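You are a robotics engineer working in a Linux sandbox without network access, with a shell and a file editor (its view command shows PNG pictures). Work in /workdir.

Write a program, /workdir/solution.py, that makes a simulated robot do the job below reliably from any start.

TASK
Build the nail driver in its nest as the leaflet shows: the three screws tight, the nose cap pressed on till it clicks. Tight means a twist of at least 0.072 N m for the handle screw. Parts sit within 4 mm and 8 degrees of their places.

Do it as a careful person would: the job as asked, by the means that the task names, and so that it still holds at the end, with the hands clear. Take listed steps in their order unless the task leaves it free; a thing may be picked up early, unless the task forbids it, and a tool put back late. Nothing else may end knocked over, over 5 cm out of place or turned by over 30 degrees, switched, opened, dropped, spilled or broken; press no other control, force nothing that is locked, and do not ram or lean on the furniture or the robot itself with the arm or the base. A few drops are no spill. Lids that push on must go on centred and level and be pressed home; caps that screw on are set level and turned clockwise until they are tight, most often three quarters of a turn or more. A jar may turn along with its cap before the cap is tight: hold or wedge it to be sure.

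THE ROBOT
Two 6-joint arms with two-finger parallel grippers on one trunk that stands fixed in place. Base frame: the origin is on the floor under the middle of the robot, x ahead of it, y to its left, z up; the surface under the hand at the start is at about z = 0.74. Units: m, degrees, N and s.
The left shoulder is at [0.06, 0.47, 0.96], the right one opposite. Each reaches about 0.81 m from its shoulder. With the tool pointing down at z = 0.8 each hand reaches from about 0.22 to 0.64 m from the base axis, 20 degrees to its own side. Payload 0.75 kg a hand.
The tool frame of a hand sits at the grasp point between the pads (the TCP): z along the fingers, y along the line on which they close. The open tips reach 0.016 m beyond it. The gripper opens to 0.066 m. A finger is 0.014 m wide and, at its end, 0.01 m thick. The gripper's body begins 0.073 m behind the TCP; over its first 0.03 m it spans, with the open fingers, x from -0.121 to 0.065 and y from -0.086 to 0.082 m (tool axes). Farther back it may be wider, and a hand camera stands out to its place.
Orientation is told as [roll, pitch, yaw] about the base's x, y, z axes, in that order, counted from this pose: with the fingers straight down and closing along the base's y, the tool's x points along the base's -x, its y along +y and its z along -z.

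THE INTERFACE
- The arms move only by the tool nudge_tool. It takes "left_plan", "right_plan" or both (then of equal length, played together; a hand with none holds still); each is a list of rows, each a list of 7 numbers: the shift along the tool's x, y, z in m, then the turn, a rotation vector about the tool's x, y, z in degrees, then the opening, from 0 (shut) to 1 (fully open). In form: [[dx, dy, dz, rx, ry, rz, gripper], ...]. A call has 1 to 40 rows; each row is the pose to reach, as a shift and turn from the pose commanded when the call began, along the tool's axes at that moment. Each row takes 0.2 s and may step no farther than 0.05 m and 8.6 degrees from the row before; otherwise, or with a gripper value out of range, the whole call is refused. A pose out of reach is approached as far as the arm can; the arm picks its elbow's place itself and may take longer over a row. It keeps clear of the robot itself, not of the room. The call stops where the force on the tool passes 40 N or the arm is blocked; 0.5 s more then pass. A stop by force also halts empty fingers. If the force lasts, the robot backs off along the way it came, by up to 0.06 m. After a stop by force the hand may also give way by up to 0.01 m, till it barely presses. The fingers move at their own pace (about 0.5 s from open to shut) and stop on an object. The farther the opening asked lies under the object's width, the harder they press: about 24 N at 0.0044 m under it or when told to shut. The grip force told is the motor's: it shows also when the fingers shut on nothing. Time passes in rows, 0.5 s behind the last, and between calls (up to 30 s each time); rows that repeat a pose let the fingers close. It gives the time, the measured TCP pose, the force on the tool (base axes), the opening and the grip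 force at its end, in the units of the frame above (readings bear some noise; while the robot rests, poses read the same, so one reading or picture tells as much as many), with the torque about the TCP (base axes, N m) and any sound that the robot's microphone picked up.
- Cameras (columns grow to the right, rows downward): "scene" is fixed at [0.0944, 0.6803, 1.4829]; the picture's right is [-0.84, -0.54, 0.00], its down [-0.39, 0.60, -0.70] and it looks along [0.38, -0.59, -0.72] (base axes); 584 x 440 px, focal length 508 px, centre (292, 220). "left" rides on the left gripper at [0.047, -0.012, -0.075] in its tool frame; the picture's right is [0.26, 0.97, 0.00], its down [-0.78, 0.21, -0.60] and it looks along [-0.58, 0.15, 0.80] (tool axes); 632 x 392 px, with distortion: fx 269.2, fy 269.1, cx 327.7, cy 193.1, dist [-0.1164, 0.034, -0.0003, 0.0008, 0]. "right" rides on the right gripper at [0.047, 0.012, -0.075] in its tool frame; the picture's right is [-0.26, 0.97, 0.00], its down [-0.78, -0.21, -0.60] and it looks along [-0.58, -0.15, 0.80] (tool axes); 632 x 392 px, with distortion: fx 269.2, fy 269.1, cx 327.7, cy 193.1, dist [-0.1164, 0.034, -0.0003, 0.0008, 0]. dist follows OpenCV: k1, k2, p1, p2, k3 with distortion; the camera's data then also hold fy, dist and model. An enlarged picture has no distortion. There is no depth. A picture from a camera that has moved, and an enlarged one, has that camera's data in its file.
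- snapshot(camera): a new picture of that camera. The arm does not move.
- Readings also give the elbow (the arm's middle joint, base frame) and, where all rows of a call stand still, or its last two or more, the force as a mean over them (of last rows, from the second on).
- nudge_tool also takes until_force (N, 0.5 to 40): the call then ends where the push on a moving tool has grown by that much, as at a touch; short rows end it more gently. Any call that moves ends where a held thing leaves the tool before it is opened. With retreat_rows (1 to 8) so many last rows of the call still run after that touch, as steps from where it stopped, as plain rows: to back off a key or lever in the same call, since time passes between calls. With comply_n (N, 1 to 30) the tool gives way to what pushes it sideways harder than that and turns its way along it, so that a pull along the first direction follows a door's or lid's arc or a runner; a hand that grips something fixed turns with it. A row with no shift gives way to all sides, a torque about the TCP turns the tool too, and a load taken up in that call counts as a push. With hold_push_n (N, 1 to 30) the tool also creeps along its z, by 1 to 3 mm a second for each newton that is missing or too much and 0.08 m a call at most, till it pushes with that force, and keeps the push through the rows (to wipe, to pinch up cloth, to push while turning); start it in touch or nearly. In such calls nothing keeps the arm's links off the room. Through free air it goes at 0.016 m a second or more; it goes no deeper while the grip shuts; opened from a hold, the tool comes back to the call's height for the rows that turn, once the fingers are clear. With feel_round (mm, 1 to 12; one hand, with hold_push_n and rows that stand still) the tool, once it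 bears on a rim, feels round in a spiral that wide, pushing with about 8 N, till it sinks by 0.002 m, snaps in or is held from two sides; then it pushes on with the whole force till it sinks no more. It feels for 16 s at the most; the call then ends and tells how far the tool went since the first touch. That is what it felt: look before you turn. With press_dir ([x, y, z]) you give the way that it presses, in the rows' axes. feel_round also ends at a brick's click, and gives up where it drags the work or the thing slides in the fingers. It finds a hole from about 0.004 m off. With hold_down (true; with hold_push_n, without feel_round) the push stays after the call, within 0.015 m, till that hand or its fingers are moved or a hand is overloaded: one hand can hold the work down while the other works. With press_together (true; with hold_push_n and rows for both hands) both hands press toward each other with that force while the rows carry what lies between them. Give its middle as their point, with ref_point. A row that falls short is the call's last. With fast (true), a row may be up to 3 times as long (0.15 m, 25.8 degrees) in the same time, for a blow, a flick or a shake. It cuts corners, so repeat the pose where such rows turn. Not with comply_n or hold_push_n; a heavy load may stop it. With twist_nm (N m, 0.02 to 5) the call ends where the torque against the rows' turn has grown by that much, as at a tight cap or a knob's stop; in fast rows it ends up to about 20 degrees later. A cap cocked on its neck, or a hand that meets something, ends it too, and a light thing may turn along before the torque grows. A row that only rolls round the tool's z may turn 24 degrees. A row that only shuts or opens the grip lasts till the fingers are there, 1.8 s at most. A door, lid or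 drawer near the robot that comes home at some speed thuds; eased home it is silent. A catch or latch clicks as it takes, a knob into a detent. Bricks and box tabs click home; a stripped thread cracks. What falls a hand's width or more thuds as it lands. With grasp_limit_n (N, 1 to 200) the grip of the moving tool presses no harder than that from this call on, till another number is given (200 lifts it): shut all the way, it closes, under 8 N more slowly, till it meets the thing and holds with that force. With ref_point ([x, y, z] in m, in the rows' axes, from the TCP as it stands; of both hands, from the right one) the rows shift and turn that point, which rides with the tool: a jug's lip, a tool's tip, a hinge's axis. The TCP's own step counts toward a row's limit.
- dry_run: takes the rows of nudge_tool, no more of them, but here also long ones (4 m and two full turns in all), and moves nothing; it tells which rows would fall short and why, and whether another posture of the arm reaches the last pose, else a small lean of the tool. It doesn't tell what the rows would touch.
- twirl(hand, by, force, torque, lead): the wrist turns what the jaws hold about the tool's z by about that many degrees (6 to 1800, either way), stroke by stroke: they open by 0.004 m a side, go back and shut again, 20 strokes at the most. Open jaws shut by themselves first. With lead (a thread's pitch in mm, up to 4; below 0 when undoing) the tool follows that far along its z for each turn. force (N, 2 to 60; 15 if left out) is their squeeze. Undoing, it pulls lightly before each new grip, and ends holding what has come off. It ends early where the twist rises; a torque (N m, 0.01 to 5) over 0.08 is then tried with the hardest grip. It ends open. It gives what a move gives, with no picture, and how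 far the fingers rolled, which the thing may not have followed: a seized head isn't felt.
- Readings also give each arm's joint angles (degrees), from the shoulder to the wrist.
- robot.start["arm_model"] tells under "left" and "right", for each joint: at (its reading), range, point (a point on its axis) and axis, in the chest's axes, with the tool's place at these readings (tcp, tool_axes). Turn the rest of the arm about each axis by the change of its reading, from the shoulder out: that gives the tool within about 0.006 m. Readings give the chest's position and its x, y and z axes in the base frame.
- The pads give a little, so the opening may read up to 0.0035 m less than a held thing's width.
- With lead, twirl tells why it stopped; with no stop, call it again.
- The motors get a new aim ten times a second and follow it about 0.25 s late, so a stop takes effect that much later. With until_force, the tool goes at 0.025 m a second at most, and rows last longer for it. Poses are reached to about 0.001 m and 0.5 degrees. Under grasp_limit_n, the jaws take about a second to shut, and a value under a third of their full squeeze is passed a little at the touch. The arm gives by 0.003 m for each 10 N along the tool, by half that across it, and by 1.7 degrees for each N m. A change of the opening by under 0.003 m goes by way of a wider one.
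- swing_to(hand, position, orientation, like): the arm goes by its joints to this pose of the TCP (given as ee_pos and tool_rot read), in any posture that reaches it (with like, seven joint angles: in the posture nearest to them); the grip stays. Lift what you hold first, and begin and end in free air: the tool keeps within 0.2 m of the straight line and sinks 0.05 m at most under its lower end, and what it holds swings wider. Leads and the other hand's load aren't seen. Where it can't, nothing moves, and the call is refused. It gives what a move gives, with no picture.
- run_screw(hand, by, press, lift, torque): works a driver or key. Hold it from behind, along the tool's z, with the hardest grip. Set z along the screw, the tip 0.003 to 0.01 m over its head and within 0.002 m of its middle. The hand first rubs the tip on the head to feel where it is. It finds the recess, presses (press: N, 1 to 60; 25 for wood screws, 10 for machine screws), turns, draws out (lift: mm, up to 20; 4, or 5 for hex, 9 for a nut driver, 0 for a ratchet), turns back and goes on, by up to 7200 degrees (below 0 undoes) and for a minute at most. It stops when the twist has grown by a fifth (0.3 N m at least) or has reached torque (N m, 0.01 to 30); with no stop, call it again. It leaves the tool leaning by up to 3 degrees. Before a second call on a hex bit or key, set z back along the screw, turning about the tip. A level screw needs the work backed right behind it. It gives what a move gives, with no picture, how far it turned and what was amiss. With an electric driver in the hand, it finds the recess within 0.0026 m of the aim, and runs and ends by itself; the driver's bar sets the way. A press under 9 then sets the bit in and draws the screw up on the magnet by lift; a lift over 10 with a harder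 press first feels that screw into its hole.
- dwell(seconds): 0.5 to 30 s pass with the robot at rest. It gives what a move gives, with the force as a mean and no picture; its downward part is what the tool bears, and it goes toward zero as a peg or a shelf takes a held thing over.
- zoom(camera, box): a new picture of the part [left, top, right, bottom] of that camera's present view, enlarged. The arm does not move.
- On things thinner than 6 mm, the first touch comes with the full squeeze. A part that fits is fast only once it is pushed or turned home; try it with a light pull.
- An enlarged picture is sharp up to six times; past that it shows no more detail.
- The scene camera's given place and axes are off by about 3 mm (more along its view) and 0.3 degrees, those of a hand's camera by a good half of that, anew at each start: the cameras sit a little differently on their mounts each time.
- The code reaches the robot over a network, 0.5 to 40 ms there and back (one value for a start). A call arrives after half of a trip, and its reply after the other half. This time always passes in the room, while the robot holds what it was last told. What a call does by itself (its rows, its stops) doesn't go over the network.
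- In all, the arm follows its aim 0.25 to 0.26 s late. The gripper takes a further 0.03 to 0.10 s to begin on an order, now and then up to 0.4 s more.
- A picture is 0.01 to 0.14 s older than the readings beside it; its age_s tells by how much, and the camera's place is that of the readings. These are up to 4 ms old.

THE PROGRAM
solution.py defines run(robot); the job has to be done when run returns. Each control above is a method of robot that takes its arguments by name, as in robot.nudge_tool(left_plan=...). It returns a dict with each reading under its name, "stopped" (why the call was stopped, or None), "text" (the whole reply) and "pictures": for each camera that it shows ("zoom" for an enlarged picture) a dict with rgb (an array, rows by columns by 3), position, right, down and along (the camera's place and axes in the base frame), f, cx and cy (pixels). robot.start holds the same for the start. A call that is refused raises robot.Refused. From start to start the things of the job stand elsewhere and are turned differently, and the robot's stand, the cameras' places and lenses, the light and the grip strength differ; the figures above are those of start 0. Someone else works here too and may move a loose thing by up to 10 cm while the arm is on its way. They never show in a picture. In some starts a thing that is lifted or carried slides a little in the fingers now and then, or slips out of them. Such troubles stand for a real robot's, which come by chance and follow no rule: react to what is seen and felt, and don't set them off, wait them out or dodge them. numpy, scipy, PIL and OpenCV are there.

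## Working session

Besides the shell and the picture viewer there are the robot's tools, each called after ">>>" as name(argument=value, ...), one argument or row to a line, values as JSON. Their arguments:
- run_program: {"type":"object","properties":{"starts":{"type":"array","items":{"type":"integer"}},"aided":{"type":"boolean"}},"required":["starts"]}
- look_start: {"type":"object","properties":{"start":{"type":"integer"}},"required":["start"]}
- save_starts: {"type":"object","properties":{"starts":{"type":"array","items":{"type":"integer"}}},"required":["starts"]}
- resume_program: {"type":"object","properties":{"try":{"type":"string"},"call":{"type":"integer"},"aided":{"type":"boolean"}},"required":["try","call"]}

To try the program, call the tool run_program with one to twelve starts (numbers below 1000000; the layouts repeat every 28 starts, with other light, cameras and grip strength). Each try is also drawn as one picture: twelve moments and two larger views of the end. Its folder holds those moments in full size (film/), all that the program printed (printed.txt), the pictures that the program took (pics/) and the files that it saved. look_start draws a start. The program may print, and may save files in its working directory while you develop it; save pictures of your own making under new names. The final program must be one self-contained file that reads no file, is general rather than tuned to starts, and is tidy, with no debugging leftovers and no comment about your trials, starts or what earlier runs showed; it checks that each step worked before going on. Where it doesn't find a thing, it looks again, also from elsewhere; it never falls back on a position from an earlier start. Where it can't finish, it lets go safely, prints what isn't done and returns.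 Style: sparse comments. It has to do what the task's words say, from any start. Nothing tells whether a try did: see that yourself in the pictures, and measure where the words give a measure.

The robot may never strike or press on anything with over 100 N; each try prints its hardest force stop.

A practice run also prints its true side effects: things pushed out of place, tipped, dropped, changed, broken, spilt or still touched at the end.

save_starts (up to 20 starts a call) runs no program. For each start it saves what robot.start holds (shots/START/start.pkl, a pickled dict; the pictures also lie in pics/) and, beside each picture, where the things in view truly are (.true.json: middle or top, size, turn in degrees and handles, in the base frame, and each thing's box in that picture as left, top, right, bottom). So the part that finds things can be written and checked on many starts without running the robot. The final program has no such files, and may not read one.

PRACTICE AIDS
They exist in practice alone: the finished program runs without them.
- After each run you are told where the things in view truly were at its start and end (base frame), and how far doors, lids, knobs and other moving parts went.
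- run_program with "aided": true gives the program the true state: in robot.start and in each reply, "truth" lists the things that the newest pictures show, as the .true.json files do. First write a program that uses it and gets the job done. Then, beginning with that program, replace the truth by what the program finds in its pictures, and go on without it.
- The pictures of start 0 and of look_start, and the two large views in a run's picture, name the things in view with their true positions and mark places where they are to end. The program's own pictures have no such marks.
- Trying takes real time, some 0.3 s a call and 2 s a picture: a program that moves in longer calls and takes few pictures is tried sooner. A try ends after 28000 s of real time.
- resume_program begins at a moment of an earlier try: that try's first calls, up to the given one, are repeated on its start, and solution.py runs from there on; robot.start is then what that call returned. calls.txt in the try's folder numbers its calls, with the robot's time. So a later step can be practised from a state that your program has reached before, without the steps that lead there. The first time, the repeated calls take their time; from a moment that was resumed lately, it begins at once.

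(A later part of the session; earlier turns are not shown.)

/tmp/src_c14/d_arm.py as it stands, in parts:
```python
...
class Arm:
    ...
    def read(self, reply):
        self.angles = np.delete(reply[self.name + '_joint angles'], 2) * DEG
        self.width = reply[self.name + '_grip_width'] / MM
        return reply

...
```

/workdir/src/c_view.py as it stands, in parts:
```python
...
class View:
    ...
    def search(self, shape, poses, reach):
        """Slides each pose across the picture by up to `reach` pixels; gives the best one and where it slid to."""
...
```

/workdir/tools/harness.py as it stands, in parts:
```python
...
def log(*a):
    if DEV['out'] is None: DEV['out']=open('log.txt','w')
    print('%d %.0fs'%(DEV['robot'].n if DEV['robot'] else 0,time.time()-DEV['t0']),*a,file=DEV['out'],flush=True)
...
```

```bash
cd /workdir; cat /tmp/p.py; python3 /tmp/p.py 2>&1 | head -80 | cut -c1-220; cat tools/mock.py | head -80
```

```text
import re,glob
for d in sorted(glob.glob('/workdir/runs/043_*')):
    seq=[];last=None
    for l in open(d+'/log.txt'):
        m=re.search(r' (peck|press (\d+)) .*sz(-?\d+) .*turn (-?\d+) yaw (-?\d+)',l)
        if not m: continue
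        t,y=int(m[4]),int(m[5])
        if m[1]=='peck':
            if seq: print(d[-3:],' '.join(seq))
            seq=[]
        else: seq.append('%s:%d/%d'%(m[2],last[0]-t,(last[1]-y+10)%360-10))
        last=t,y
    if seq: print(d[-3:],' '.join(seq))
226 7:608/235 7:675/312 7:779/59 7:459/183 9:64/60 10:271/5 11:456/0
226 7:368/-6 7:407/44 7:576/215 7:798/75 9:434/106 10:404/12 11:400/3
226 7:471/103 7:758/37 7:793/72 7:420/181 9:398/4 10:359/0 11:274/3
229 7:822/98 7:339/331 7:803/83 7:604/291 9:449/3 10:214/7 11:488/12
229 7:614/246 7:409/47 7:741/20 7:501/105 9:339/6 10:413/8 11:492/0
229 7:726/1 7:371/349 7:345/347 7:652/291 9:633/176 10:359/4 11:627/0
238 7:445/88 7:417/61 7:672/312 7:762/336 9:307/10 10:363/3 11:236/8
238 7:487/133 7:248/246 7:662/302 7:343/342 9:706/122 10:332/9 11:521/0
238 7:669/306 7:823/96 7:706/320 7:50/47 9:380/19 10:282/11 11:496/3
239 7:737/3 7:131/120 7:736/-10 7:342/337 9:430/343 10:320/9 11:578/4
239 7:756/27 7:445/75 7:592/211 7:363/-2 9:530/124 10:262/6 11:508/0
239 7:679/317 7:814/94 7:776/17 7:327/3 9:392/1 10:370/0 11:498/0
241 7:607/242 7:557/187 7:495/135 7:582/179 9:452/58 10:323/0 11:364/0
241 7:821/98 7:537/163 7:663/297 7:369/236 9:415/4 10:226/6 11:466/17
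241 7:561/201 7:77/67 7:605/232 7:615/246 9:639/49 10:397/7 11:556/0
242 7:666/297 7:624/257 7:560/195 7:515/43 9:364/3 10:363/3 11:605/0
242 7:841/118 7:876/152 7:666/160 7:328/3 9:334/1 10:235/6 11:361/1
242 7:778/47 7:489/120 7:512/131 7:404/44 9:451/93 10:339/3 11:430/3
245 7:938/202 7:105/91 7:695/333 7:289/289 9:651/249 10:287/-1 11:249/3
245 7:763/48 7:138/141 7:612/250 7:108/112 9:828/234 10:489/3 11:554/1
245 7:666/302 7:607/247 7:846/126 7:241/118 9:369/4 10:237/0 11:514/8
246 7:526/145 7:235/229 7:441/76 7:769/48 9:507/293 10:321/10 11:305/6
246 7:588/212 7:432/67 7:661/285 7:51/50 9:625/184 10:348/4 11:499/6
246 7:773/44 7:158/156 7:733/13 9:284/282 10:678/308 11:266/10
247 7:661/287 7:191/180 7:91/81 7:387/11 9:259/257 10:891/349 11:257/6
247 7:551/182 7:392/32 7:567/206 7:607/247 9:501/140 10:224/0 11:410/4
247 7:771/36 7:249/234 7:503/142 7:840/26 9:276/4 10:377/22 11:355/7
251 7:494/123 7:550/189 7:799/78 7:564/42 9:340/7 10:323/-1 11:576/11
251 7:635/270 7:495/131 7:809/82 7:284/247 9:385/72 10:431/3 11:253/6
251 7:631/269 7:899/178 7:757/346 7:228/0 9:69/67 10:359/1 11:458/3
# usage: mock.py FILE STATE.pkl [seed] [trouble]   -- runs the job's logic on an ideal robot with stubbed vision
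import sys,pickle,time,traceback,collections
src=open(sys.argv[1]).read().split('# ---- development harness')[0]
G={'__name__':'sol'};exec(compile(src,sys.argv[1],'exec'),G);globals().update({k:v for k,v in G.items() if k[:2]!='__'})
rng=np.random.default_rng(int(sys.argv[3]) if len(sys.argv)>3 else 0);trouble=float(sys.argv[4]) if len(sys.argv)>4 else 0
np.set_printoptions(precision=2,suppress=True,linewidth=200)
seen=collections.Counter()
def log(*a):
    seen[a[0].split()[0]]+=1
    if a[0] in('LOST','ASIDE','BLOCKED','FIND') or len(sys.argv)>5: print(R.n,*[str(x)[:70] for x in a])
G.update(log=log,show=lambda *a:0,tr=lambda p:'',off=lambda p:'',bit=lambda:'',said=lambda r:'',checkpoint=lambda *a:0,DEV={},U6=np.r_[[MM]*3,[DEG]*3])
class Robot:
    class Refused(Exception): pass
    def __init__(s): s.start=pickle.load(open('/workdir/shots/0/start.pkl','rb'));s.r=dict(s.start);s.n=0;s.cmd={};s.want=None;s.t=0
    def arm(s,n): return getattr(B,n)
    def put(s,n,T):
        a=s.arm(n);s.cmd[n]=T;q=a.inverse(T);q0=q-a.lead(q+a.offsets,np.zeros(6));q0=q-a.lead(q0+a.offsets,np.zeros(6))
        q0=q0+rng.normal(size=6)*.04*DEG
        if s.force: q0=a.inverse(frame(p=s.force)@a.forward(q0)) if 0 else q0
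        s.r[n+'_joint angles']=np.insert(q0/DEG,2,0)
    force=0
    def reply(s,text=''): s.n+=1;s.t+=3;return {**s.r,'time':s.t,'stopped':None,'text':text}
    def swing_to(s,hand,position,orientation):
        s.put(hand,frame(Rotation.from_euler('xyz',orientation,degrees=True).as_matrix()@DOWN,position));return s.reply()
    def nudge_tool(s,**k):
        n='left' if 'left_plan' in k else 'right';rows=np.array(k[n+'_plan'],float);a=s.arm(n)
        assert len(rows)<=40 and np.isfinite(rows).all() and 0<=rows[:,6].min() and rows[:,6].max()<=1
        s.put(n,s.cmd.get(n,a.forward(a.aim))@twist(np.r_[rows[-1,:3],rows[-1,3:6]*DEG]))
        w=rows[-1,6]*66
        if w==0: w=a.width if a.held else s.want-1
        if (w!=rows[-1,6]*66) and rng.random()<trouble*.01: w=0
        s.r[n+'_grip_width']=w*MM
        return s.reply('snap' if a.held is B.cap and rng.random()<.2 and sys._getframe(4).f_code.co_name=='snap' else '')
    def zoom(s,camera,box):
        s.n+=1;return {'pictures':{'zoom':dict(rgb=np.zeros((8,8,3),np.uint8),f=500,cx=4,cy=4)}}
def track(self,shape,poses,cov,reach):
    T=poses[0];who=sys._getframe(1).f_code.co_name
    if who=='locate' and rng.random()<trouble*.1: T=frame(p=Z*5*MM)@T
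    elif who=='locate': T=frame(p=rng.normal(size=3)*.2*MM)@T
    if who in('check','sight','rise') and rng.random()<trouble*.1: return T,cov,.2
    return T,cov/2,.8
View.track=track
R=Robot();st=pickle.load(open(sys.argv[2],'rb'))
def first_look(self):
    global B;B=self
    for t,d in zip(B.things,st['things']): t.__dict__.update(d)
    for a,d in zip(B.arms,st['arms']):
        a.__dict__.update({k:v for k,v in d.items() if k!='held'});R.r[a.name+'_joint angles']=np.insert(a.angles/DEG,2,0)
    B.floor,B.edge=st['B']['floor'],st['B']['edge'];B.active=st['active'] and getattr(B,st['active'])
Searcher.first_look=first_look
def inspect(self,part,point):
    self.shoot(self.nearer(point),point,.2)
    xy=point[:2] if self.terrain(part).at(self.terrain(part).wide,point[:2])<TABLE+.007 else B.nest.middle[:2]+(-.13,-.2)
    return .8,placed(part.shape,xy,TABLE)
Searcher.inspect=inspect
def take_stock(self,shots):
    for t,d in zip(B.things,st['things']):
        if t.pose is None and not getattr(t,'fitted',0) and not self.held(t): t.pose=d['pose']
Searcher.take_stock=take_stock
pick0=Handler.pick
def pick(self,part,move,*a): R.want=move.grasp.width;return pick0(self,part,move,*a)
Handler.pick=pick
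t=time.time()
if 'run' in G: G['run'](R)
else:
    B=Builder(R)
    try: B.build()
    except Failed as e: print('FAILED',e)
    B.leave();print('undone',B.undone())
print('calls',R.n,'%.0fs'%(time.time()-t),dict(seen))
```

```bash
cd /workdir; grep -H "press.*heard" runs/0[2-4]*/log.txt | cut -c1-230 | head -40; echo; grep -c "^[0-9]* [0-9]*s press" runs/04[0-3]*/log.txt | tr '\n' ' '; echo; ls runs/043_start226 | grep -v "^v0" ; sed -n 675,690p runs/043_start226/calls.txt | cut -c1-200
```

```text
runs/039_start143/log.txt:908 3274s press 10 [-1.19 -0.8 ] [ 0.96 -1.28  7.9 ] B[0. 0.] z2 sz-0 ax[-0.01, 0.0] turn -12445 yaw 14 (['heard: click'], [6.9, 10.0, -4.9]) [0.28, 0.13, -0.13]
runs/042_start212/log.txt:696 3443s press 10 [0.64 0.24] [-0.42 -0.1   7.68] B[ 0. -1.] z2 sz-0 ax[0.02, -0.01] turn -3068 yaw 121 (['heard: click'], [2.8, 4.2, -4.9]) [0.6, 0.05, 0.27]
runs/043_start226/log.txt:679 1865s press 9 [-1.22 -0.41] [-0.83 -0.5   7.21] B[0. 0.] z1 sz-0 ax[0.01, 0.0] turn -2585 yaw 35 (['heard: click'], [12.6, 8.0, -2.8]) [-0.3, 0.21, 0.45]
runs/043_start251/log.txt:673 1892s press 9 [ 0.36 -0.7 ] [-0.15 -1.05  5.99] B[0. 0.] z1 sz-0 ax[0.0, 0.0] turn -9522 yaw 117 (['heard: click'], [5.1, 4.9, -7.5]) [0.36, 0.0, 0.14]

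runs/040_start168/log.txt:0 runs/040_start170/log.txt:0 runs/040_start176/log.txt:0 runs/040_start178/log.txt:0 runs/040_start179/log.txt:0 runs/040_start183/log.txt:0 runs/040_start184/log.txt:0 runs/040_start186/log.txt:0 runs/040_start187/log.txt:0 runs/040_start189/log.txt:0 runs/040_start190/log.txt:0 runs/040_start194/log.txt:0 runs/041_start168/log.txt:0 runs/041_start170/log.txt:0 runs/041_start176/log.txt:7 runs/041_start178/log.txt:21 runs/041_start179/log.txt:21 runs/041_start183/log.txt:0 runs/041_start184/log.txt:0 runs/041_start186/log.txt:0 runs/041_start187/log.txt:21 runs/041_start189/log.txt:0 runs/041_start190/log.txt:0 runs/041_start194/log.txt:28 runs/042_start196/log.txt:26 runs/042_start197/log.txt:40 runs/042_start198/log.txt:0 runs/042_start200/log.txt:28 runs/042_start201/log.txt:0 runs/042_start204/log.txt:35 runs/042_start205/log.txt:21 runs/042_start208/log.txt:21 runs/042_start212/log.txt:21 runs/042_start214/log.txt:0 runs/042_start217/log.txt:0 runs/042_start218/log.txt:0 runs/043_start226/log.txt:21 runs/043_start229/log.txt:21 runs/043_start238/log.txt:21 runs/043_start239/log.txt:21 runs/043_start241/log.txt:21 runs/043_start242/log.txt:21 runs/043_start245/log.txt:21 runs/043_start246/log.txt:20 runs/043_start247/log.txt:21 runs/043_start251/log.txt:21 
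calls.txt
film
film.png
log.txt
pics
printed.txt
solution.py
state_buffer.pkl
state_button.pkl
state_button_spring.pkl
state_cap.pkl
state_drilled_half.pkl
state_driver.pkl
state_end.pkl
state_looked.pkl
state_pegged_half.pkl
state_ram.pkl
state_ram_spring.pkl
state_screw0.pkl
state_screw1.pkl
state_screw2.pkl
state_tube.pkl
675 1239.7 s zoom
676 1242.7 s nudge_tool
677 1242.7 s zoom
678 1245.8 s nudge_tool
679 1245.8 s zoom
680 1248.8 s nudge_tool
681 1248.8 s zoom
682 1252.0 s nudge_tool
683 1252.0 s zoom
684 1252.0 s zoom
685 1252.5 s zoom
686 1254.5 s nudge_tool
687 1254.5 s zoom
688 1258.2 s nudge_tool
689 1263.8 s nudge_tool
690 1263.8 s zoom
```

```bash
cd /workdir; ls pics | head -30; ls runs/012_start0/pics | head -40
```

```text
ls: cannot access 'runs/012_start0/pics': No such file or directory
```

```bash
cd /workdir; grep -l "click" runs/*/log.txt runs/*/printed.txt 2>/dev/null; cat > /tmp/p2.py <<'E'
import re,glob
for d in sorted(glob.glob('/workdir/runs/039_*')+glob.glob('/workdir/runs/04*')):
    seq=[];last=None;tot=0
    try: L=open(d+'/log.txt').read().split('\n')
    except: continue
    for l in L+[' peck sz0 turn 0 yaw 0']:
        m=re.search(r' (peck|press (\d+)) .*sz(-?\d+) .*turn (-?\d+) yaw (-?\d+)',l)
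        if not m: continue
        t,y=int(m[4]),int(m[5])
        if m[1]=='peck':
            if seq: print(d[-12:],' '.join(seq))
            seq=[];tot=0
        elif last:
            s=last[0]-t;k=(last[1]-y+10)%360-10
            while k+360<s+15 and tot+k+360<2350: k+=360
            tot+=k;seq.append('%s:%d%s'%(m[2],tot,'*' if 'click' in l else ''))
        last=t,y
E
python3 /tmp/p2.py | cut -c1-150; ls runs/028* runs/033* | grep -v "^v0" | head -40
```

```text
runs/038_start120/log.txt
runs/038_start134/log.txt
runs/039_start140/log.txt
runs/039_start142/log.txt
runs/039_start143/log.txt
runs/039_start150/log.txt
runs/039_start151/log.txt
runs/039_start156/log.txt
runs/039_start158/log.txt
runs/039_start161/log.txt
runs/039_start162/log.txt
runs/039_start166/log.txt
runs/040_start168/log.txt
runs/040_start170/log.txt
runs/040_start176/log.txt
runs/040_start178/log.txt
runs/040_start179/log.txt
runs/040_start183/log.txt
runs/040_start184/log.txt
runs/040_start186/log.txt
runs/040_start187/log.txt
runs/040_start189/log.txt
runs/040_start190/log.txt
runs/040_start194/log.txt
runs/041_start168/log.txt
runs/041_start183/log.txt
runs/041_start184/log.txt
runs/041_start189/log.txt
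runs/041_start190/log.txt
runs/042_start198/log.txt
runs/042_start212/log.txt
runs/043_start226/log.txt
runs/043_start251/log.txt
039_start143 7:643 7:708 7:1149 7:1188 9:1892 10:2043 11:2069
039_start143 7:169 9:169 10:529 11:529
039_start143 7:647 7:1358 7:2031 9:2116 10:2119 11:2119
039_start143 7:529 7:1359 7:2081 7:2232 7:2237 9:2245 10:2279* 11:2281
039_start143 7:0 7:360 9:720 10:1082 11:1442
039_start143 7:0 7:360 9:720 10:1080 11:1440
039_start143 7:360 7:362 9:722 10:1082 11:1442
039_start143 7:0 7:0 7:0 7:2 7:5 7:7 9:370 10:730 11:1092
039_start143 7:364 7:365 9:727 10:732 11:1092
039_start147 7:593 7:994 7:1691 9:2216 10:2233 11:2243
039_start147 7:501 7:1032 7:1681 7:2232 9:2236 10:2239 11:2243
039_start147 7:455 7:1202 7:1830 9:2241 10:2241 11:2248
039_start153 7:908 7:1563 7:2064 9:2077 10:2076 11:2084
039_start153 7:690 7:1268 7:1968 7:2234 9:2234 10:2234 11:2234
039_start153 7:930 7:1534 7:2244 7:2254 9:2254 10:2257 11:2257
041_start176 7:480 7:1011 7:1755 7:2032 9:2246 10:2249 11:2255
041_start178 7:783 7:1487 7:1992 7:2230 9:2235 10:2241 11:2244
041_start178 7:835 7:1142 7:1688 7:2242 9:2242 10:2247 11:2255
041_start178 7:786 7:1280 7:1980 7:2246 9:2246 10:2249 11:2249
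041_start179 7:753 7:1003 7:1430 7:2175 9:2234 10:2242 11:2242
041_start179 7:751 7:1511 7:2114 7:2118 9:2117 10:2118 11:2126
041_start179 7:744 7:1200 7:1926 7:2199 9:2213 10:2218 11:2218
041_start187 7:672 7:1489 7:2094 7:2233 9:2241 10:2241 11:2241
041_start187 7:560 7:1187 7:1969 7:2155 9:2155 10:2157 11:2163
041_start187 7:816 7:1666 7:2246 7:2249 9:2256 10:2261 11:2266
041_start194 7:753 7:1114 7:1602 7:2007 9:2237 10:2241 11:2244
041_start194 7:644 7:1120 7:1819 7:2236 9:2239 10:2247 11:2247
041_start194 7:5 7:11 7:13 7:15 9:20 10:24 11:386
041_start194 7:654 7:1379 7:1925 7:2235 9:2239 10:2239 11:2244
042_start196 7:972 7:1082 7:1734 7:1896 9:2156 10:2172 11:2172
042_start196 7:805 7:1207 7:1921 7:2213 9:2216 10:2217 11:2219
042_start196 7:835 7:1468 7:2220 7:2222 9:2228 10:2232 11:2232
042_start196 7:0 7:6 9:369 10:377 11:739
042_start197 7:201 7:879 7:1959 7:2260 9:2260 10:2260 11:2260
042_start197 7:47 7:684 7:1761 7:2064 9:2379 10:2688 11:2678
042_start197 7:336 7:1218 7:1844 7:2237 7:2243 9:2246 10:2246 11:2255
042_start197 7:360 7:720 7:1440 7:1800 9:1800 10:2160 11:2160
042_start197 7:0 9:370 10:730 11:737
042_start197 7:758 7:1249 7:1906 7:2230 9:2240 10:2240 11:2241
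042_start200 7:589 7:1225 7:1989 7:2237 9:2237 10:2240 11:2240
042_start200 7:586 7:1175 7:1707 7:2238 9:2242 10:2244 11:2252
042_start200 7:9 7:378 7:383 7:385 9:745 10:750 11:1112
042_start200 7:691 7:1301 7:1997 7:2244 9:2247 10:2247 11:2254
042_start204 7:603 7:1104 7:1741 7:2231 9:2231 10:2242 11:2251
042_start204 7:460 7:722 7:1142 7:1768 9:2237 10:2240 11:2239
042_start204 7:360 9:361 10:721 11:724
042_start204 7:855 7:1137 7:1815 7:1815 9:2006 10:2234 11:2234
042_start204 7:4 7:5 9:1085 10:1085 11:1445
042_start204 7:0 7:3 9:363 10:367 11:727
042_start205 7:658 7:1517 7:2189 7:2233 9:2261 10:2261 11:2264
042_start205 7:406 7:934 7:1377 7:2016 9:2228 10:2229 11:2230
042_start205 7:397 7:1139 7:1778 7:2287 9:2287 10:2287 11:2287
042_start208 7:522 7:1272 7:1996 7:2236 9:2245 10:2245 11:2247
042_start208 7:638 7:1507 7:2157 7:2239 9:2239 10:2239 11:2239
042_start208 7:629 7:1360 7:2120 7:2243 9:2244 10:2252 11:2252
042_start212 7:439 7:1136 7:1973 7:2244 9:2297 10:2298* 11:2298
042_start212 7:784 7:1473 7:2239 7:2244 9:2244 10:2244 11:2244
042_start212 7:752 7:1114 7:1856 7:2182 9:2215 10:2219 11:2219
043_start226 7:595 7:1267 7:2046 7:2229 9:2289* 10:2294 11:2294
043_start226 7:354 7:758 7:1333 7:2128 9:2234 10:2246 11:2249
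043_start226 7:463 7:1220 7:2012 7:2193 9:2197 10:2197 11:2200
043_start229 7:818 7:1149 7:1952 7:2243 9:2246 10:2253 11:2265
043_start229 7:606 7:1013 7:1753 7:2218 9:2224 10:2232 11:2232
043_start229 7:721 7:1070 7:1417 7:2068 9:2244 10:2248 11:2248
043_start238 7:448 7:869 7:1541 7:2237 9:2247 10:2250 11:2258
043_start238 7:493 7:739 7:1401 7:1743 9:2225 10:2234 11:2234
043_start238 7:666 7:1482 7:2162 7:2209 9:2228 10:2239 11:2242
043_start239 7:723 7:843 7:1553 7:1890 9:2233 10:2242 11:2246
043_start239 7:747 7:1182 7:1753 7:2111 9:2235 10:2241 11:2241
043_start239 7:677 7:1491 7:2228 7:2231 9:2232 10:2232 11:2232
043_start241 7:602 7:1149 7:1644 7:2183 9:2241 10:2241 11:2241
043_start241 7:818 7:1341 7:1998 7:2234 9:2238 10:2244 11:2261
043_start241 7:561 7:628 7:1220 7:1826 9:2235 10:2242 11:2242
043_start242 7:657 7:1274 7:1829 7:2232 9:2235 10:2238 11:2238
043_start242 7:838 7:1710 7:2230 7:2233 9:2234 10:2240 11:2241
043_start242 7:767 7:1247 7:1738 7:2142 9:2235 10:2238 11:2241
043_start245 7:922 7:1013 7:1706 7:1995 9:2244 10:2243 11:2246
043_start245 7:768 7:909 7:1519 7:1631 9:2225 10:2228 11:2229
043_start245 7:662 7:1269 7:2115 7:2233 9:2237 10:2237 11:2245
043_start246 7:505 7:734 7:1170 7:1938 9:2231 10:2241 11:2247
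043_start246 7:572 7:999 7:1644 7:1694 9:2238 10:2242 11:2248
043_start246 7:764 7:920 7:1653 9:1935 10:2243 11:2253
043_start247 7:647 7:827 7:908 7:1279 9:1536 10:2245 11:2251
043_start247 7:542 7:934 7:1500 7:2107 9:2247 10:2247 11:2251
043_start247 7:756 7:990 7:1492 7:2238 9:2242 10:2264 11:2271
043_start251 7:483 7:1032 7:1830 7:2232 9:2239 10:2238 11:2249
043_start251 7:630 7:1121 7:1923 7:2170 9:2242 10:2245 11:2251
043_start251 7:629 7:1527 7:2233 7:2233 9:2300* 10:2301 11:2304
runs/028_start3:
calls.txt
film.png
log.txt
printed.txt
solution.py
state_touch.pkl

runs/033_start58:
calls.txt
film.png
log.txt
printed.txt
solution.py
```

```bash
cd /workdir; for f in runs/028*/log.txt runs/028*/printed.txt; do echo $f; tail -32 $f | cut -c1-260; done; for f in runs/033*/log.txt; do echo $f; tail -40 $f | cut -c1-330; done
```

```text
runs/028_start3/log.txt
640 2s start 0 [365.09  39.34 798.58] [365.  35. 794.] [0.0, 0.01] -0.0 [368.  39. 774.] -46.0 None None None
642 10s touch [-0.5  -1.08  1.91]
643 11s touch 1024.4 [368.2   43.88 790.89] [368.  40. 787.] [0.0, 0.01] -0.0 [368.  40. 774.] -47.0 None None None
643 11s CHECKPOINT touch
645 15s F4 1025.2 [368.64  44.91 791.4 ] [368.  40. 787.] [0.0, 0.01] -20.2 [368.  40. 774.] -67.0 [1.2, -1.2, 12.0] [] ['stopped', 'text', 'truth', 'pictures']
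647 20s F4 1026.3 [367.87  44.44 789.89] [368.  40. 786.] [0.0, 0.01] -468.0 [368.  40. 773.] -152.0 [0.7, -0.9, 9.9] [] ['stopped', 'text', 'truth', 'pictures']
649 23s F7 1027.2 [367.91  44.73 789.27] [368.  40. 785.] [0.0, 0.01] -812.3 [368.  40. 772.] -136.0 [-1.5, -3.0, 15.0] [] ['stopped', 'text', 'truth', 'pictures']
651 28s F7 1028.2 [367.83  44.56 787.42] [368.  40. 783.] [0.0, 0.01] -1599.9 [368.  40. 771.] 160.0 [-0.4, -0.3, 13.8] [] ['stopped', 'text', 'truth', 'pictures']
653 33s F7 1029.3 [368.15  44.6  786.6 ] [368.  40. 782.] [0.0, 0.01] -2217.4 [368.  40. 769.] -64.0 [-1.2, -1.7, 12.6] [] ['stopped', 'text', 'truth', 'pictures']
655 36s F10 1030.1 [368.1   43.88 785.19] [368.  39. 782.] [0.0, 0.01] -2420.4 [368.  39. 769.] -116.0 [-3.4, -6.4, 19.6] [] ['stopped', 'text', 'truth', 'pictures']
657 39s F10 1031.1 [369.37  43.6  785.67] [368.  39. 782.] [0.0, 0.01] -2721.0 [368.  39. 769.] -116.0 [-0.9, 2.2, 10.3] [] ['stopped', 'text', 'truth', 'pictures']
659 42s F10 1032.2 [369.02  42.91 783.43] [368.  39. 781.] [0.0, 0.01] -3103.9 [368.  39. 769.] -117.0 [-0.5, -2.1, 16.3] [] ['stopped', 'text', 'truth', 'pictures']
661 45s F10 1033.3 [369.02  42.91 783.43] [368.  39. 781.] [0.0, 0.01] -3370.8 [368.  39. 769.] -117.0 [-1.1, 0.0, 14.2] [] ['stopped', 'text', 'truth', 'pictures']
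663 49s F10 1034.5 [368.12  43.23 782.42] [368.  39. 781.] [0.0, 0.01] -3643.9 [368.  40. 769.] -117.0 [-0.4, -1.1, 14.2] [] ['stopped', 'text', 'truth', 'pictures']
665 53s F10 1035.5 [368.12  43.23 782.42] [368.  39. 782.] [0.0, 0.01] -3920.1 [368.  39. 769.] -118.0 [-0.1, -3.4, 22.3] [] ['stopped', 'text', 'truth', 'pictures']
667 56s F13 1036.4 [368.37  43.74 782.81] [368.  39. 782.] [0.0, 0.01] -4154.8 [368.  39. 769.] -118.0 [2.7, -0.4, 17.5] [] ['stopped', 'text', 'truth', 'pictures']
669 59s F13 1037.5 [368.21  42.41 779.81] [367.  39. 781.] [0.0, 0.0] -4543.8 [367.  39. 769.] -118.0 [3.4, 2.6, 17.2] [] ['stopped', 'text', 'truth', 'pictures']
671 63s F13 1038.6 [368.34  42.67 780.01] [368.  39. 782.] [0.0, 0.0] -4927.7 [367.  39. 769.] -119.0 [3.2, 1.6, 17.9] [] ['stopped', 'text', 'truth', 'pictures']
673 66s F16 1039.4 [368.53  41.61 779.34] [368.  39. 782.] [0.0, -0.01] -5241.2 [368.  39. 769.] -119.0 [6.5, 6.1, 22.1] [] ['stopped', 'text', 'truth', 'pictures']
675 71s F16 1040.4 [368.61  38.95 775.5 ] [367.  39. 781.] [0.01, -0.02] -5806.8 [367.  39. 769.] -119.0 [4.2, 1.8, 21.4] [] ['stopped', 'text', 'truth', 'pictures']
677 75s F16 1041.5 [369.48  38.18 774.49] [367.  39. 781.] [0.01, -0.02] -6256.0 [367.  39. 769.] -119.0 [2.9, 2.0, 19.3] [] ['stopped', 'text', 'truth', 'pictures']
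679 78s F20 1042.4 [369.39  37.67 773.83] [367.  39. 782.] [0.01, -0.03] -6681.7 [367.  39. 769.] -119.0 [9.6, 9.9, 16.8] [] ['stopped', 'text', 'truth', 'pictures']
681 83s F20 1043.5 [368.48  34.22 768.64] [367.  39. 782.] [0.01, -0.04] -7359.6 [367.  39. 769.] -120.0 [0.9, -2.1, 27.0] [] ['stopped', 'text', 'truth', 'pictures']
683 87s F20 1044.6 [368.76  32.93 766.44] [367.  40. 782.] [0.01, -0.05] -8029.4 [367.  40. 769.] -126.0 [1.4, -4.2, 21.7] [] ['stopped', 'text', 'truth', 'pictures']
685 90s F24 1045.4 [368.76  30.91 763.05] [367.  39. 781.] [0.01, -0.06] -8500.2 [367.  39. 769.] -125.0 [6.2, 8.3, 11.6] [] ['stopped', 'text', 'truth', 'pictures']
687 94s F24 1046.4 [368.22  28.05 758.4 ] [367.  40. 782.] [0.01, -0.07] -9188.0 [367.  40. 769.] -126.0 [4.7, -1.7, 28.6] [] ['stopped', 'text', 'truth', 'pictures']
689 98s F24 1047.5 [367.59  26.11 754.32] [367.  40. 781.] [0.01, -0.08] -9862.3 [367.  40. 769.] -127.0 [5.9, -0.9, 24.9] [] ['stopped', 'text', 'truth', 'pictures']
691 102s relaxed 1049.3 [367.67  25.72 753.77] [367.  40. 782.] [0.01, -0.08] -10211.6 [367.  40. 769.] -133.0 None None None
693 105s up 1051.7 [367.3   42.16 802.29] [366.  55. 831.] [0.0, -0.13] -10211.6 [367.  40. 769.] -133.0 None None None
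runs/028_start3/printed.txt
runs/033_start58/log.txt
764 44s [([0.371, -0.062, 0.776], 3, -88.0)]
766 48s push 1277.8 [ 433.86 -101.44  770.05] [ 438. -100.  769.] [-0.01, 0.0] -0.0 [ 388. -118.  778.] 144.0 None None None None
766 48s [([0.371, -0.061, 0.776], 3, -88.0)]
768 54s push 1279.6 [ 429.9  -103.07  770.8 ] [ 434. -102.  770.] [-0.01, 0.01] -0.0 [ 383. -117.  777.] 138.0 None None None None
768 54s [([0.369, -0.06, 0.777], 4, -91.0)]
770 58s push 1281.6 [ 443.34 -101.52  773.27] [ 448. -100.  772.] [-0.01, 0.0] -0.0 [ 384. -117.  774.] 130.0 None None None None
770 58s [([0.37, -0.06, 0.775], 4, -90.0)]
772 62s push 1284.6 [ 444.28 -102.43  813.68] [ 449. -101.  813.] [-0.01, 0.0] -0.0 [ 384. -117.  774.] 130.0 None None None None
772 62s [([0.37, -0.06, 0.775], 4, -90.0)]
774 68s push 1288.8 [ 380.04 -120.19  808.55] [ 385. -119.  808.] [-0.01, 0.0] -0.0 [ 384. -117.  774.] 130.0 None None None None
774 68s [([0.37, -0.06, 0.775], 4, -90.0)]
775 69s over 1288.8 [ 380.04 -120.19  808.55] [ 385. -119.  808.] [-0.01, 0.0] -0.0 [ 384. -117.  774.] 130.0 None None None None
780 77s over 1295.3 [ 379.1  -118.78  795.37] [ 383. -117.  794.] [-0.01, 0.0] -0.0 [ 384. -117.  774.] 130.0 None None None None
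781 78s over 1295.3 [ 379.1  -118.78  795.37] [ 383. -118.  794.] [-0.01, 0.0] -0.0 [ 384. -117.  774.] 130.0 None None None None
787 89s over 1303.1 [ 380.52 -117.2   792.07] [ 385. -116.  790.] [-0.01, 0.0] -0.0 [ 384. -117.  774.] 130.0 None None None None
789 92s over 1304.7 [ 379.54 -118.28  794.13] [ 383. -117.  792.] [-0.01, 0.0] -0.0 [ 384. -117.  774.] 130.0 None None None None
791 98s touch 1306.7 [ 379.49 -118.6   787.91] [ 384. -117.  786.] [-0.01, 0.0] -94.1 [ 384. -117.  774.] 39.0 None None None None
793 101s F4 1307.6 [ 379.76 -118.3   787.3 ] [ 384. -117.  786.] [-0.01, 0.0] -212.7 [ 384. -117.  774.] -79.0 [8.7, 9.5, 21.0] [-0.79, 0.57, -0.03] None []
795 106s F4 1308.6 [ 379.46 -117.67  785.96] [ 384. -117.  785.] [-0.01, 0.0] -789.6 [ 384. -117.  772.] 67.0 [0.1, 0.5, 12.3] [-0.4, 0.29, 0.02] None []
797 109s F4 1309.7 [ 379.7  -117.41  785.14] [ 384. -117.  784.] [-0.01, 0.0] -1228.9 [ 384. -117.  772.] -9.0 [-1.3, 0.8, 11.6] [-0.28, 0.25, -0.05] None []
799 112s F7 1310.4 [ 380.12 -117.91  784.63] [ 384. -117.  783.] [-0.01, 0.0] -1594.8 [ 384. -117.  771.] -13.0 [5.8, 6.6, 20.4] [-0.42, 0.34, 0.04] None []
801 116s F7 1311.5 [ 379.11 -117.76  782.25] [ 384. -117.  782.] [-0.01, 0.0] -1992.4 [ 384. -117.  770.] 93.0 [3.0, 4.2, 16.6] [-0.26, 0.12, 0.21] None []
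803 119s F7 1312.5 [ 379.53 -118.26  781.74] [ 383. -117.  783.] [-0.01, 0.0] -2235.2 [ 384. -117.  770.] 92.0 [0.9, 2.6, 13.1] [-0.01, -0.12, 0.11] None []
805 123s F7 1313.6 [ 379.76 -117.99  780.92] [ 383. -117.  782.] [-0.01, 0.0] -2445.0 [ 383. -117.  770.] 92.0 [0.5, 1.2, 12.9] [-0.1, -0.1, 0.31] None []
807 126s F10 1314.4 [ 380.54 -118.12  780.62] [ 383. -118.  782.] [-0.01, 0.0] -2620.6 [ 383. -117.  770.] 92.0 [-3.9, -5.7, 10.2] [0.33, -0.33, 0.19] None []
809 129s F10 1315.4 [ 379.14 -118.44  777.82] [ 383. -118.  782.] [-0.01, 0.0] -2890.4 [ 383. -117.  770.] 83.0 [-1.4, -1.2, 4.1] [0.32, -0.23, 0.05] None []
811 133s F10 1316.5 [ 378.93 -118.67  776.99] [ 383. -117.  783.] [-0.01, 0.0] -3142.8 [ 383. -117.  770.] 75.0 [-1.0, -0.7, 15.7] [0.32, -0.42, 0.08] None []
813 136s F10 1317.5 [ 378.5  -119.14  775.33] [ 383. -118.  782.] [-0.01, 0.01] -3367.0 [ 383. -117.  770.] 70.0 [0.2, 2.0, 10.2] [0.17, -0.21, 0.25] None []
815 141s relaxed 1319.1 [ 378.23 -118.47  776.16] [ 383. -118.  783.] [-0.01, 0.01] -3533.5 [ 383. -117.  770.] 68.0 None None None None
817 144s over 1320.7 [ 378.2  -118.52  785.95] [ 383. -117.  793.] [-0.01, 0.0] -3533.5 [ 383. -117.  770.] 68.0 None None None None
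822 152s over 1327.1 [ 378.14 -118.58  782.55] [ 383. -117.  790.] [-0.01, 0.0] -3533.5 [ 383. -117.  770.] 68.0 None None None None
824 180s run_screw 1350.4 [ 384.58 -112.33  776.2 ] [ 389. -113.  784.] [-0.17, -0.24] -3533.5 [ 383. -117.  770.] 68.0 [-6.5, -6.0, -5.5] [0.39, -0.43, -0.01] the bit has left its recess ['turned: 0.0', 'stopped: the bit has left its recess']
826 183s over 1351.2 [ 384.8  -111.37  776.91] [ 389. -113.  784.] [-0.16, -0.24] -3533.5 [ 383. -117.  770.] 68.0 None None None None
829 186s over 1354.3 [ 379.16 -115.66  782.46] [ 382. -116.  789.] [-0.16, -0.24] -3533.5 [ 383. -117.  770.] 68.0 None None None None
834 193s over 1360.6 [ 380.   -116.01  783.3 ] [ 384. -117.  790.] [-0.17, -0.24] -3533.5 [ 383. -117.  770.] 68.0 None None None None
836 222s run_screw 1383.8 [ 384.48 -107.39  774.37] [ 391. -111.  782.] [-0.32, -0.45] -3533.5 [ 383. -117.  770.] 68.0 [1.9, 2.1, -2.3] [0.22, -0.05, -0.03] the bit has left its recess ['turned: 0.0', 'stopped: the bit has left its recess']
838 225s over 1384.6 [ 384.23 -105.83  775.46] [ 390. -110.  782.] [-0.32, -0.46] -3533.5 [ 383. -117.  770.] 68.0 None None None None
842 233s over 1389.5 [ 376.84 -113.05  782.03] [ 383. -116.  789.] [-0.32, -0.46] -3533.5 [ 383. -117.  770.] 68.0 None None None None
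844 279s run_screw20 1413.2 [ 384.4  -104.27  775.02] [ 388. -108.  782.] [-0.22, -0.47] -3892.5 [ 384. -117.  770.] 68.0 [-1.6, 0.5, -1.6] [0.1, -0.26, -0.1] the bit has left its recess ['turned: 0.0', 'stopped: the bit has left its recess']
847 286s up 1415.7 [ 386.6  -103.41  791.33] [ 390. -107.  797.] [-0.22, -0.47] -3892.5 [ 384. -117.  770.] 68.0 None None None None
```

```bash
cd /workdir; cat > /tmp/p3.py <<'E'
import re,glob
import numpy as np
rows=[]
for d in sorted(glob.glob('/workdir/runs/039_*')+glob.glob('/workdir/runs/04*')):
    seq=[];last=None;tot=0;ph0=None
    try: L=open(d+'/log.txt').read().split('\n')
    except: continue
    for l in L+[' peck z0 sz0 turn 0 yaw 0']:
        m=re.search(r' (peck|press (\d+)) .* z(-?\d+) sz(-?\d+) .*turn (-?\d+) yaw (-?\d+)',l)
        if not m:
            continue
        t,y=int(m[5]),int(m[6])
        if m[1]=='peck':
            seq=[];tot=0;ph0=None
        elif last:
            s=last[0]-t;k=(last[1]-y+10)%360-10
            while k+360<s+15 and tot+k+360<2350: k+=360
            if tot>2190 and ph0 is not None and tot<2340:
                rows.append((((last[0]-last[1]-ph0+45)%90-45),last[2],int(m[2]),tot,k,s,'click' in l,d[-3:]))
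            tot+=k
            if 300<tot<2190 and k>50: ph0=t-y
        last=t,y,int(m[3])
for r in sorted(rows): print('ph %d z%d F%d at %d +%d shaft %d %s %s'%r)
E
python3 /tmp/p3.py | sed 's/False//' | paste - - - | column -t -s$'\t'
```

```text
bash: column: command not found
```

```bash
cd /workdir; python3 /tmp/p3.py | sed 's/False//; s/shaft/s/; s/ at / /' | paste - - - -
```

```text
ph -45 z2 F10 2239 +-1 s 323  251	ph -45 z3 F11 2247 +4 s 410  247	ph -44 z1 F9 2222 +6 s 407  196	ph -44 z2 F9 2231 +0 s 288  204
ph -44 z2 F9 2232 +4 s 499  147	ph -44 z2 F10 2225 +9 s 332  238	ph -44 z2 F10 2239 +0 s 458  208	ph -44 z2 F11 2232 +0 s 498  239
ph -44 z2 F11 2244 +17 s 466  241	ph -43 z1 F9 2234 +4 s 415  241	ph -43 z2 F9 2243 +3 s 449  229	ph -43 z2 F10 2242 +3 s 431  251
ph -43 z2 F11 2240 +1 s 361  242	ph -42 z1 F9 2233 +8 s 491  187	ph -42 z1 F11 2287 +0 s 545  205	ph -42 z2 F10 2244 +-1 s 287  245
ph -42 z2 F11 2218 +0 s 445  179	ph -41 z1 F11 2240 +1 s 545  197	ph -39 z2 F7 2228 +3 s 327  239	ph -39 z2 F10 2246 +3 s 234  176
ph -39 z2 F10 2246 +7 s 214  229	ph -38 z2 F10 2237 +0 s 237  245	ph -38 z2 F10 2261 +0 s 410  205	ph -38 z2 F11 2242 +4 s 578  239
ph -37 z2 F11 2298 +0 s 507  212	ph -36 z1 F10 2234 +0 s 719  153	ph -36 z2 F9 2218 +6 s 339  229	ph -36 z2 F11 2244 +8 s 424  200
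ph -35 z1 F9 2234 +0 s 451  153	ph -35 z1 F11 2234 +0 s 510  153	ph -34 z2 F7 2239 +5 s 338  212	ph -34 z2 F9 2235 +4 s 292  194
ph -34 z2 F9 2254 +0 s 424  153	ph -34 z2 F10 2228 +1 s 556  205	ph -34 z2 F10 2231 +10 s 321  246	ph -34 z2 F10 2232 +0 s 370  239
ph -34 z2 F10 2241 +0 s 323  241	ph -34 z2 F11 2279 +2 s 456  143	ph -33 z2 F9 2233 +4 s 369  245	ph -33 z2 F9 2233 +28 s 393  205
ph -32 z0 F9 2260 +0 s 127  197	ph -32 z2 F11 2241 +0 s 508  239	ph -31 z1 F9 2230 +10 s 334  197	ph -30 z2 F9 2244 +53 s 480  212
ph -28 z2 F11 2234 +0 s 534  204	ph -27 z2 F11 2219 +0 s 335  212	ph -26 z2 F7 2244 +10 s 288  153	ph -25 z2 F9 2237 +8 s 528  143
ph -23 z-18 F11 2260 +0 s 611  197	ph -23 z1 F10 2235 +3 s 363  242	ph -23 z1 F11 2238 +0 s 605  242	ph -22 z1 F9 2232 +3 s 364  242
ph -21 z2 F9 2233 +1 s 334  242	ph -21 z2 F11 2241 +0 s 291  187	ph -21 z2 F11 2245 +6 s 253  251	ph -18 z2 F7 2237 +6 s 267  197
ph -15 z1 F10 2246 +3 s 397  178	ph -11 z1 F10 2300 +1 s 359  251	ph -10 z1 F10 2289 +5 s 271  226	ph -10 z1 F11 2217 +2 s 625  196
ph -10 z1 F11 2243 +10 s 266  246	ph -9 z1 F7 2232 +5 s 381  143	ph -9 z1 F9 2233 +67 s 69 True 251	ph -9 z1 F9 2243 +3 s 427  197
ph -9 z1 F10 2224 +8 s 413  229	ph -9 z1 F10 2256 +5 s 179  187	ph -9 z1 F11 2301 +3 s 458  251	ph -9 z2 F11 2233 +10 s 282  147
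ph -9 z2 F11 2238 +11 s 576  251	ph -8 z1 F10 2254 +3 s 268  153	ph -8 z2 F9 2199 +14 s 438  179	ph -7 z1 F9 2243 +1 s 444  208
ph -7 z1 F9 2244 +0 s 406  212	ph -7 z1 F10 2244 +4 s 359  229	ph -7 z1 F11 2234 +0 s 521  238	ph -7 z1 F11 2239 +4 s 483  147
ph -7 z2 F10 2297 +1 s 31 True 212	ph -6 z1 F9 2239 +0 s 398  208	ph -6 z1 F10 2215 +4 s 565  212	ph -6 z1 F11 2244 +0 s 429  212
ph -6 z2 F9 2229 +60 s 64 True 226	ph -6 z2 F10 2242 +22 s 377  247	ph -6 z3 F11 2294 +0 s 456  226	ph -5 z1 F10 2216 +1 s 366  196
ph -5 z1 F10 2245 +34 s 423 True 143	ph -5 z1 F11 2237 +8 s 514  245	ph -5 z2 F11 2239 +3 s 496  238	ph -4 z1 F10 2228 +11 s 282  238
ph -4 z2 F9 2238 +4 s 276  247	ph -4 z2 F10 2238 +6 s 226  241	ph -3 z1 F9 2209 +19 s 380  238	ph -3 z1 F9 2236 +9 s 368  208
ph -3 z1 F10 2197 +0 s 359  226	ph -3 z1 F10 2237 +4 s 408  194	ph -3 z1 F10 2247 +3 s 363  238	ph -3 z1 F11 2250 +8 s 236  238
ph -3 z1 F11 2261 +5 s 446  187	ph -3 z2 F9 2231 +1 s 392  239	ph -3 z2 F11 2257 +0 s 447  153	ph -3 z3 F11 2252 +0 s 629  208
ph -2 z1 F7 2246 +3 s 452  187	ph -2 z1 F9 2236 +3 s 422  194	ph -2 z1 F9 2238 +4 s 452  200	ph -2 z1 F10 2245 +0 s 270  208
ph -2 z1 F11 2197 +3 s 274  226	ph -2 z1 F11 2245 +6 s 257  247	ph -2 z1 F11 2248 +0 s 627  229	ph -2 z2 F11 2240 +-1 s 789  204
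ph -2 z2 F11 2245 +2 s 453  208	ph -1 z1 F9 2249 +7 s 375  187	ph -1 z1 F10 2237 +3 s 323  200	ph -1 z1 F10 2247 +0 s 224  247
ph -1 z1 F11 2247 +8 s 240  178	ph -1 z1 F11 2264 +7 s 355  247	ph -1 z2 F10 2242 +5 s 455  178	ph 0 z1 F9 2242 +0 s 451  178
ph 0 z2 F9 2213 +3 s 368  196	ph 0 z2 F10 2242 +2 s 308  200	ph 0 z2 F10 2244 +8 s 281  208	ph 0 z2 F11 2228 +1 s 554  245
ph 0 z2 F11 2246 +3 s 400  226	ph 0 z2 F11 2249 +6 s 404  176	ph 1 z1 F10 2236 +3 s 371  147	ph 2 z1 F10 2235 +3 s 339  242
ph 2 z1 F10 2241 +0 s 409  147	ph 2 z1 F11 2261 +3 s 271  205	ph 2 z2 F11 2232 +0 s 496  196	ph 3 z2 F9 2244 +3 s 452  200
ph 3 z2 F10 2233 +9 s 320  239	ph 3 z3 F11 2241 +0 s 364  241	ph 4 z1 F10 2237 +3 s 279  204	ph 4 z2 F10 2247 +0 s 537  200
ph 5 z2 F10 2228 +4 s 367  196	ph 5 z2 F10 2240 +0 s 496  197	ph 6 z2 F10 2234 +6 s 235  242	ph 7 z2 F11 2246 +9 s 382  197
ph 7 z2 F11 2247 +7 s 407  200	ph 8 z2 F10 2238 +4 s 348  246	ph 10 z2 F11 2242 +0 s 556  241	ph 13 z3 F11 2247 +0 s 584  194
ph 15 z1 F11 2241 +6 s 305  246	ph 15 z2 F7 2220 +2 s 421  196	ph 15 z2 F10 2241 +0 s 486  187	ph 17 z2 F10 2246 +0 s 370  197
ph 18 z2 F9 2232 +7 s 340  251	ph 18 z2 F9 2246 +0 s 393  178	ph 18 z2 F10 2213 +5 s 245  179	ph 18 z2 F11 2241 +3 s 392  178
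ph 21 z-3 F10 2260 +0 s 44  197	ph 23 z2 F9 2237 +0 s 384  200	ph 24 z2 F9 2237 +10 s 307  238	ph 24 z2 F11 2242 +6 s 499  246
ph 24 z2 F11 2253 +12 s 488  229	ph 26 z2 F9 2230 +5 s 351  178	ph 26 z2 F11 2238 +3 s 430  242	ph 28 z1 F10 2231 +11 s 365  204
ph 29 z2 F10 2239 +8 s 294  194	ph 29 z3 F11 2242 +0 s 367  179	ph 30 z9 F11 2243 +3 s 249  245	ph 31 z2 F9 2193 +4 s 398  226
ph 32 z2 F10 2234 +12 s 404  226	ph 34 z1 F11 2242 +9 s 283  204	ph 34 z2 F7 2230 +3 s 328  242	ph 35 z2 F10 2234 +8 s 284  179
ph 36 z1 F10 2216 +17 s 422  147	ph 36 z1 F11 2239 +5 s 453  194	ph 36 z2 F10 2225 +3 s 489  245	ph 36 z2 F11 2232 +0 s 492  229
ph 37 z2 F10 2244 +0 s 493  212	ph 38 z1 F10 2239 +0 s 452  194	ph 38 z2 F11 2239 +0 s 401  208	ph 39 z1 F9 2287 +0 s 446  205
ph 39 z2 F7 2233 +0 s 228  251	ph 39 z2 F11 2240 +0 s 401  200	ph 40 z1 F10 2235 +7 s 397  241	ph 40 z2 F10 2235 +6 s 208  178
ph 41 z1 F11 2229 +1 s 510  205	ph 41 z2 F11 2249 +0 s 508  178	ph 43 z1 F10 2287 +0 s 445  205	ph 43 z2 F11 2241 +3 s 386  194
ph 43 z2 F11 2241 +7 s 322  147	ph 44 z2 F10 2235 +6 s 262  239		
```

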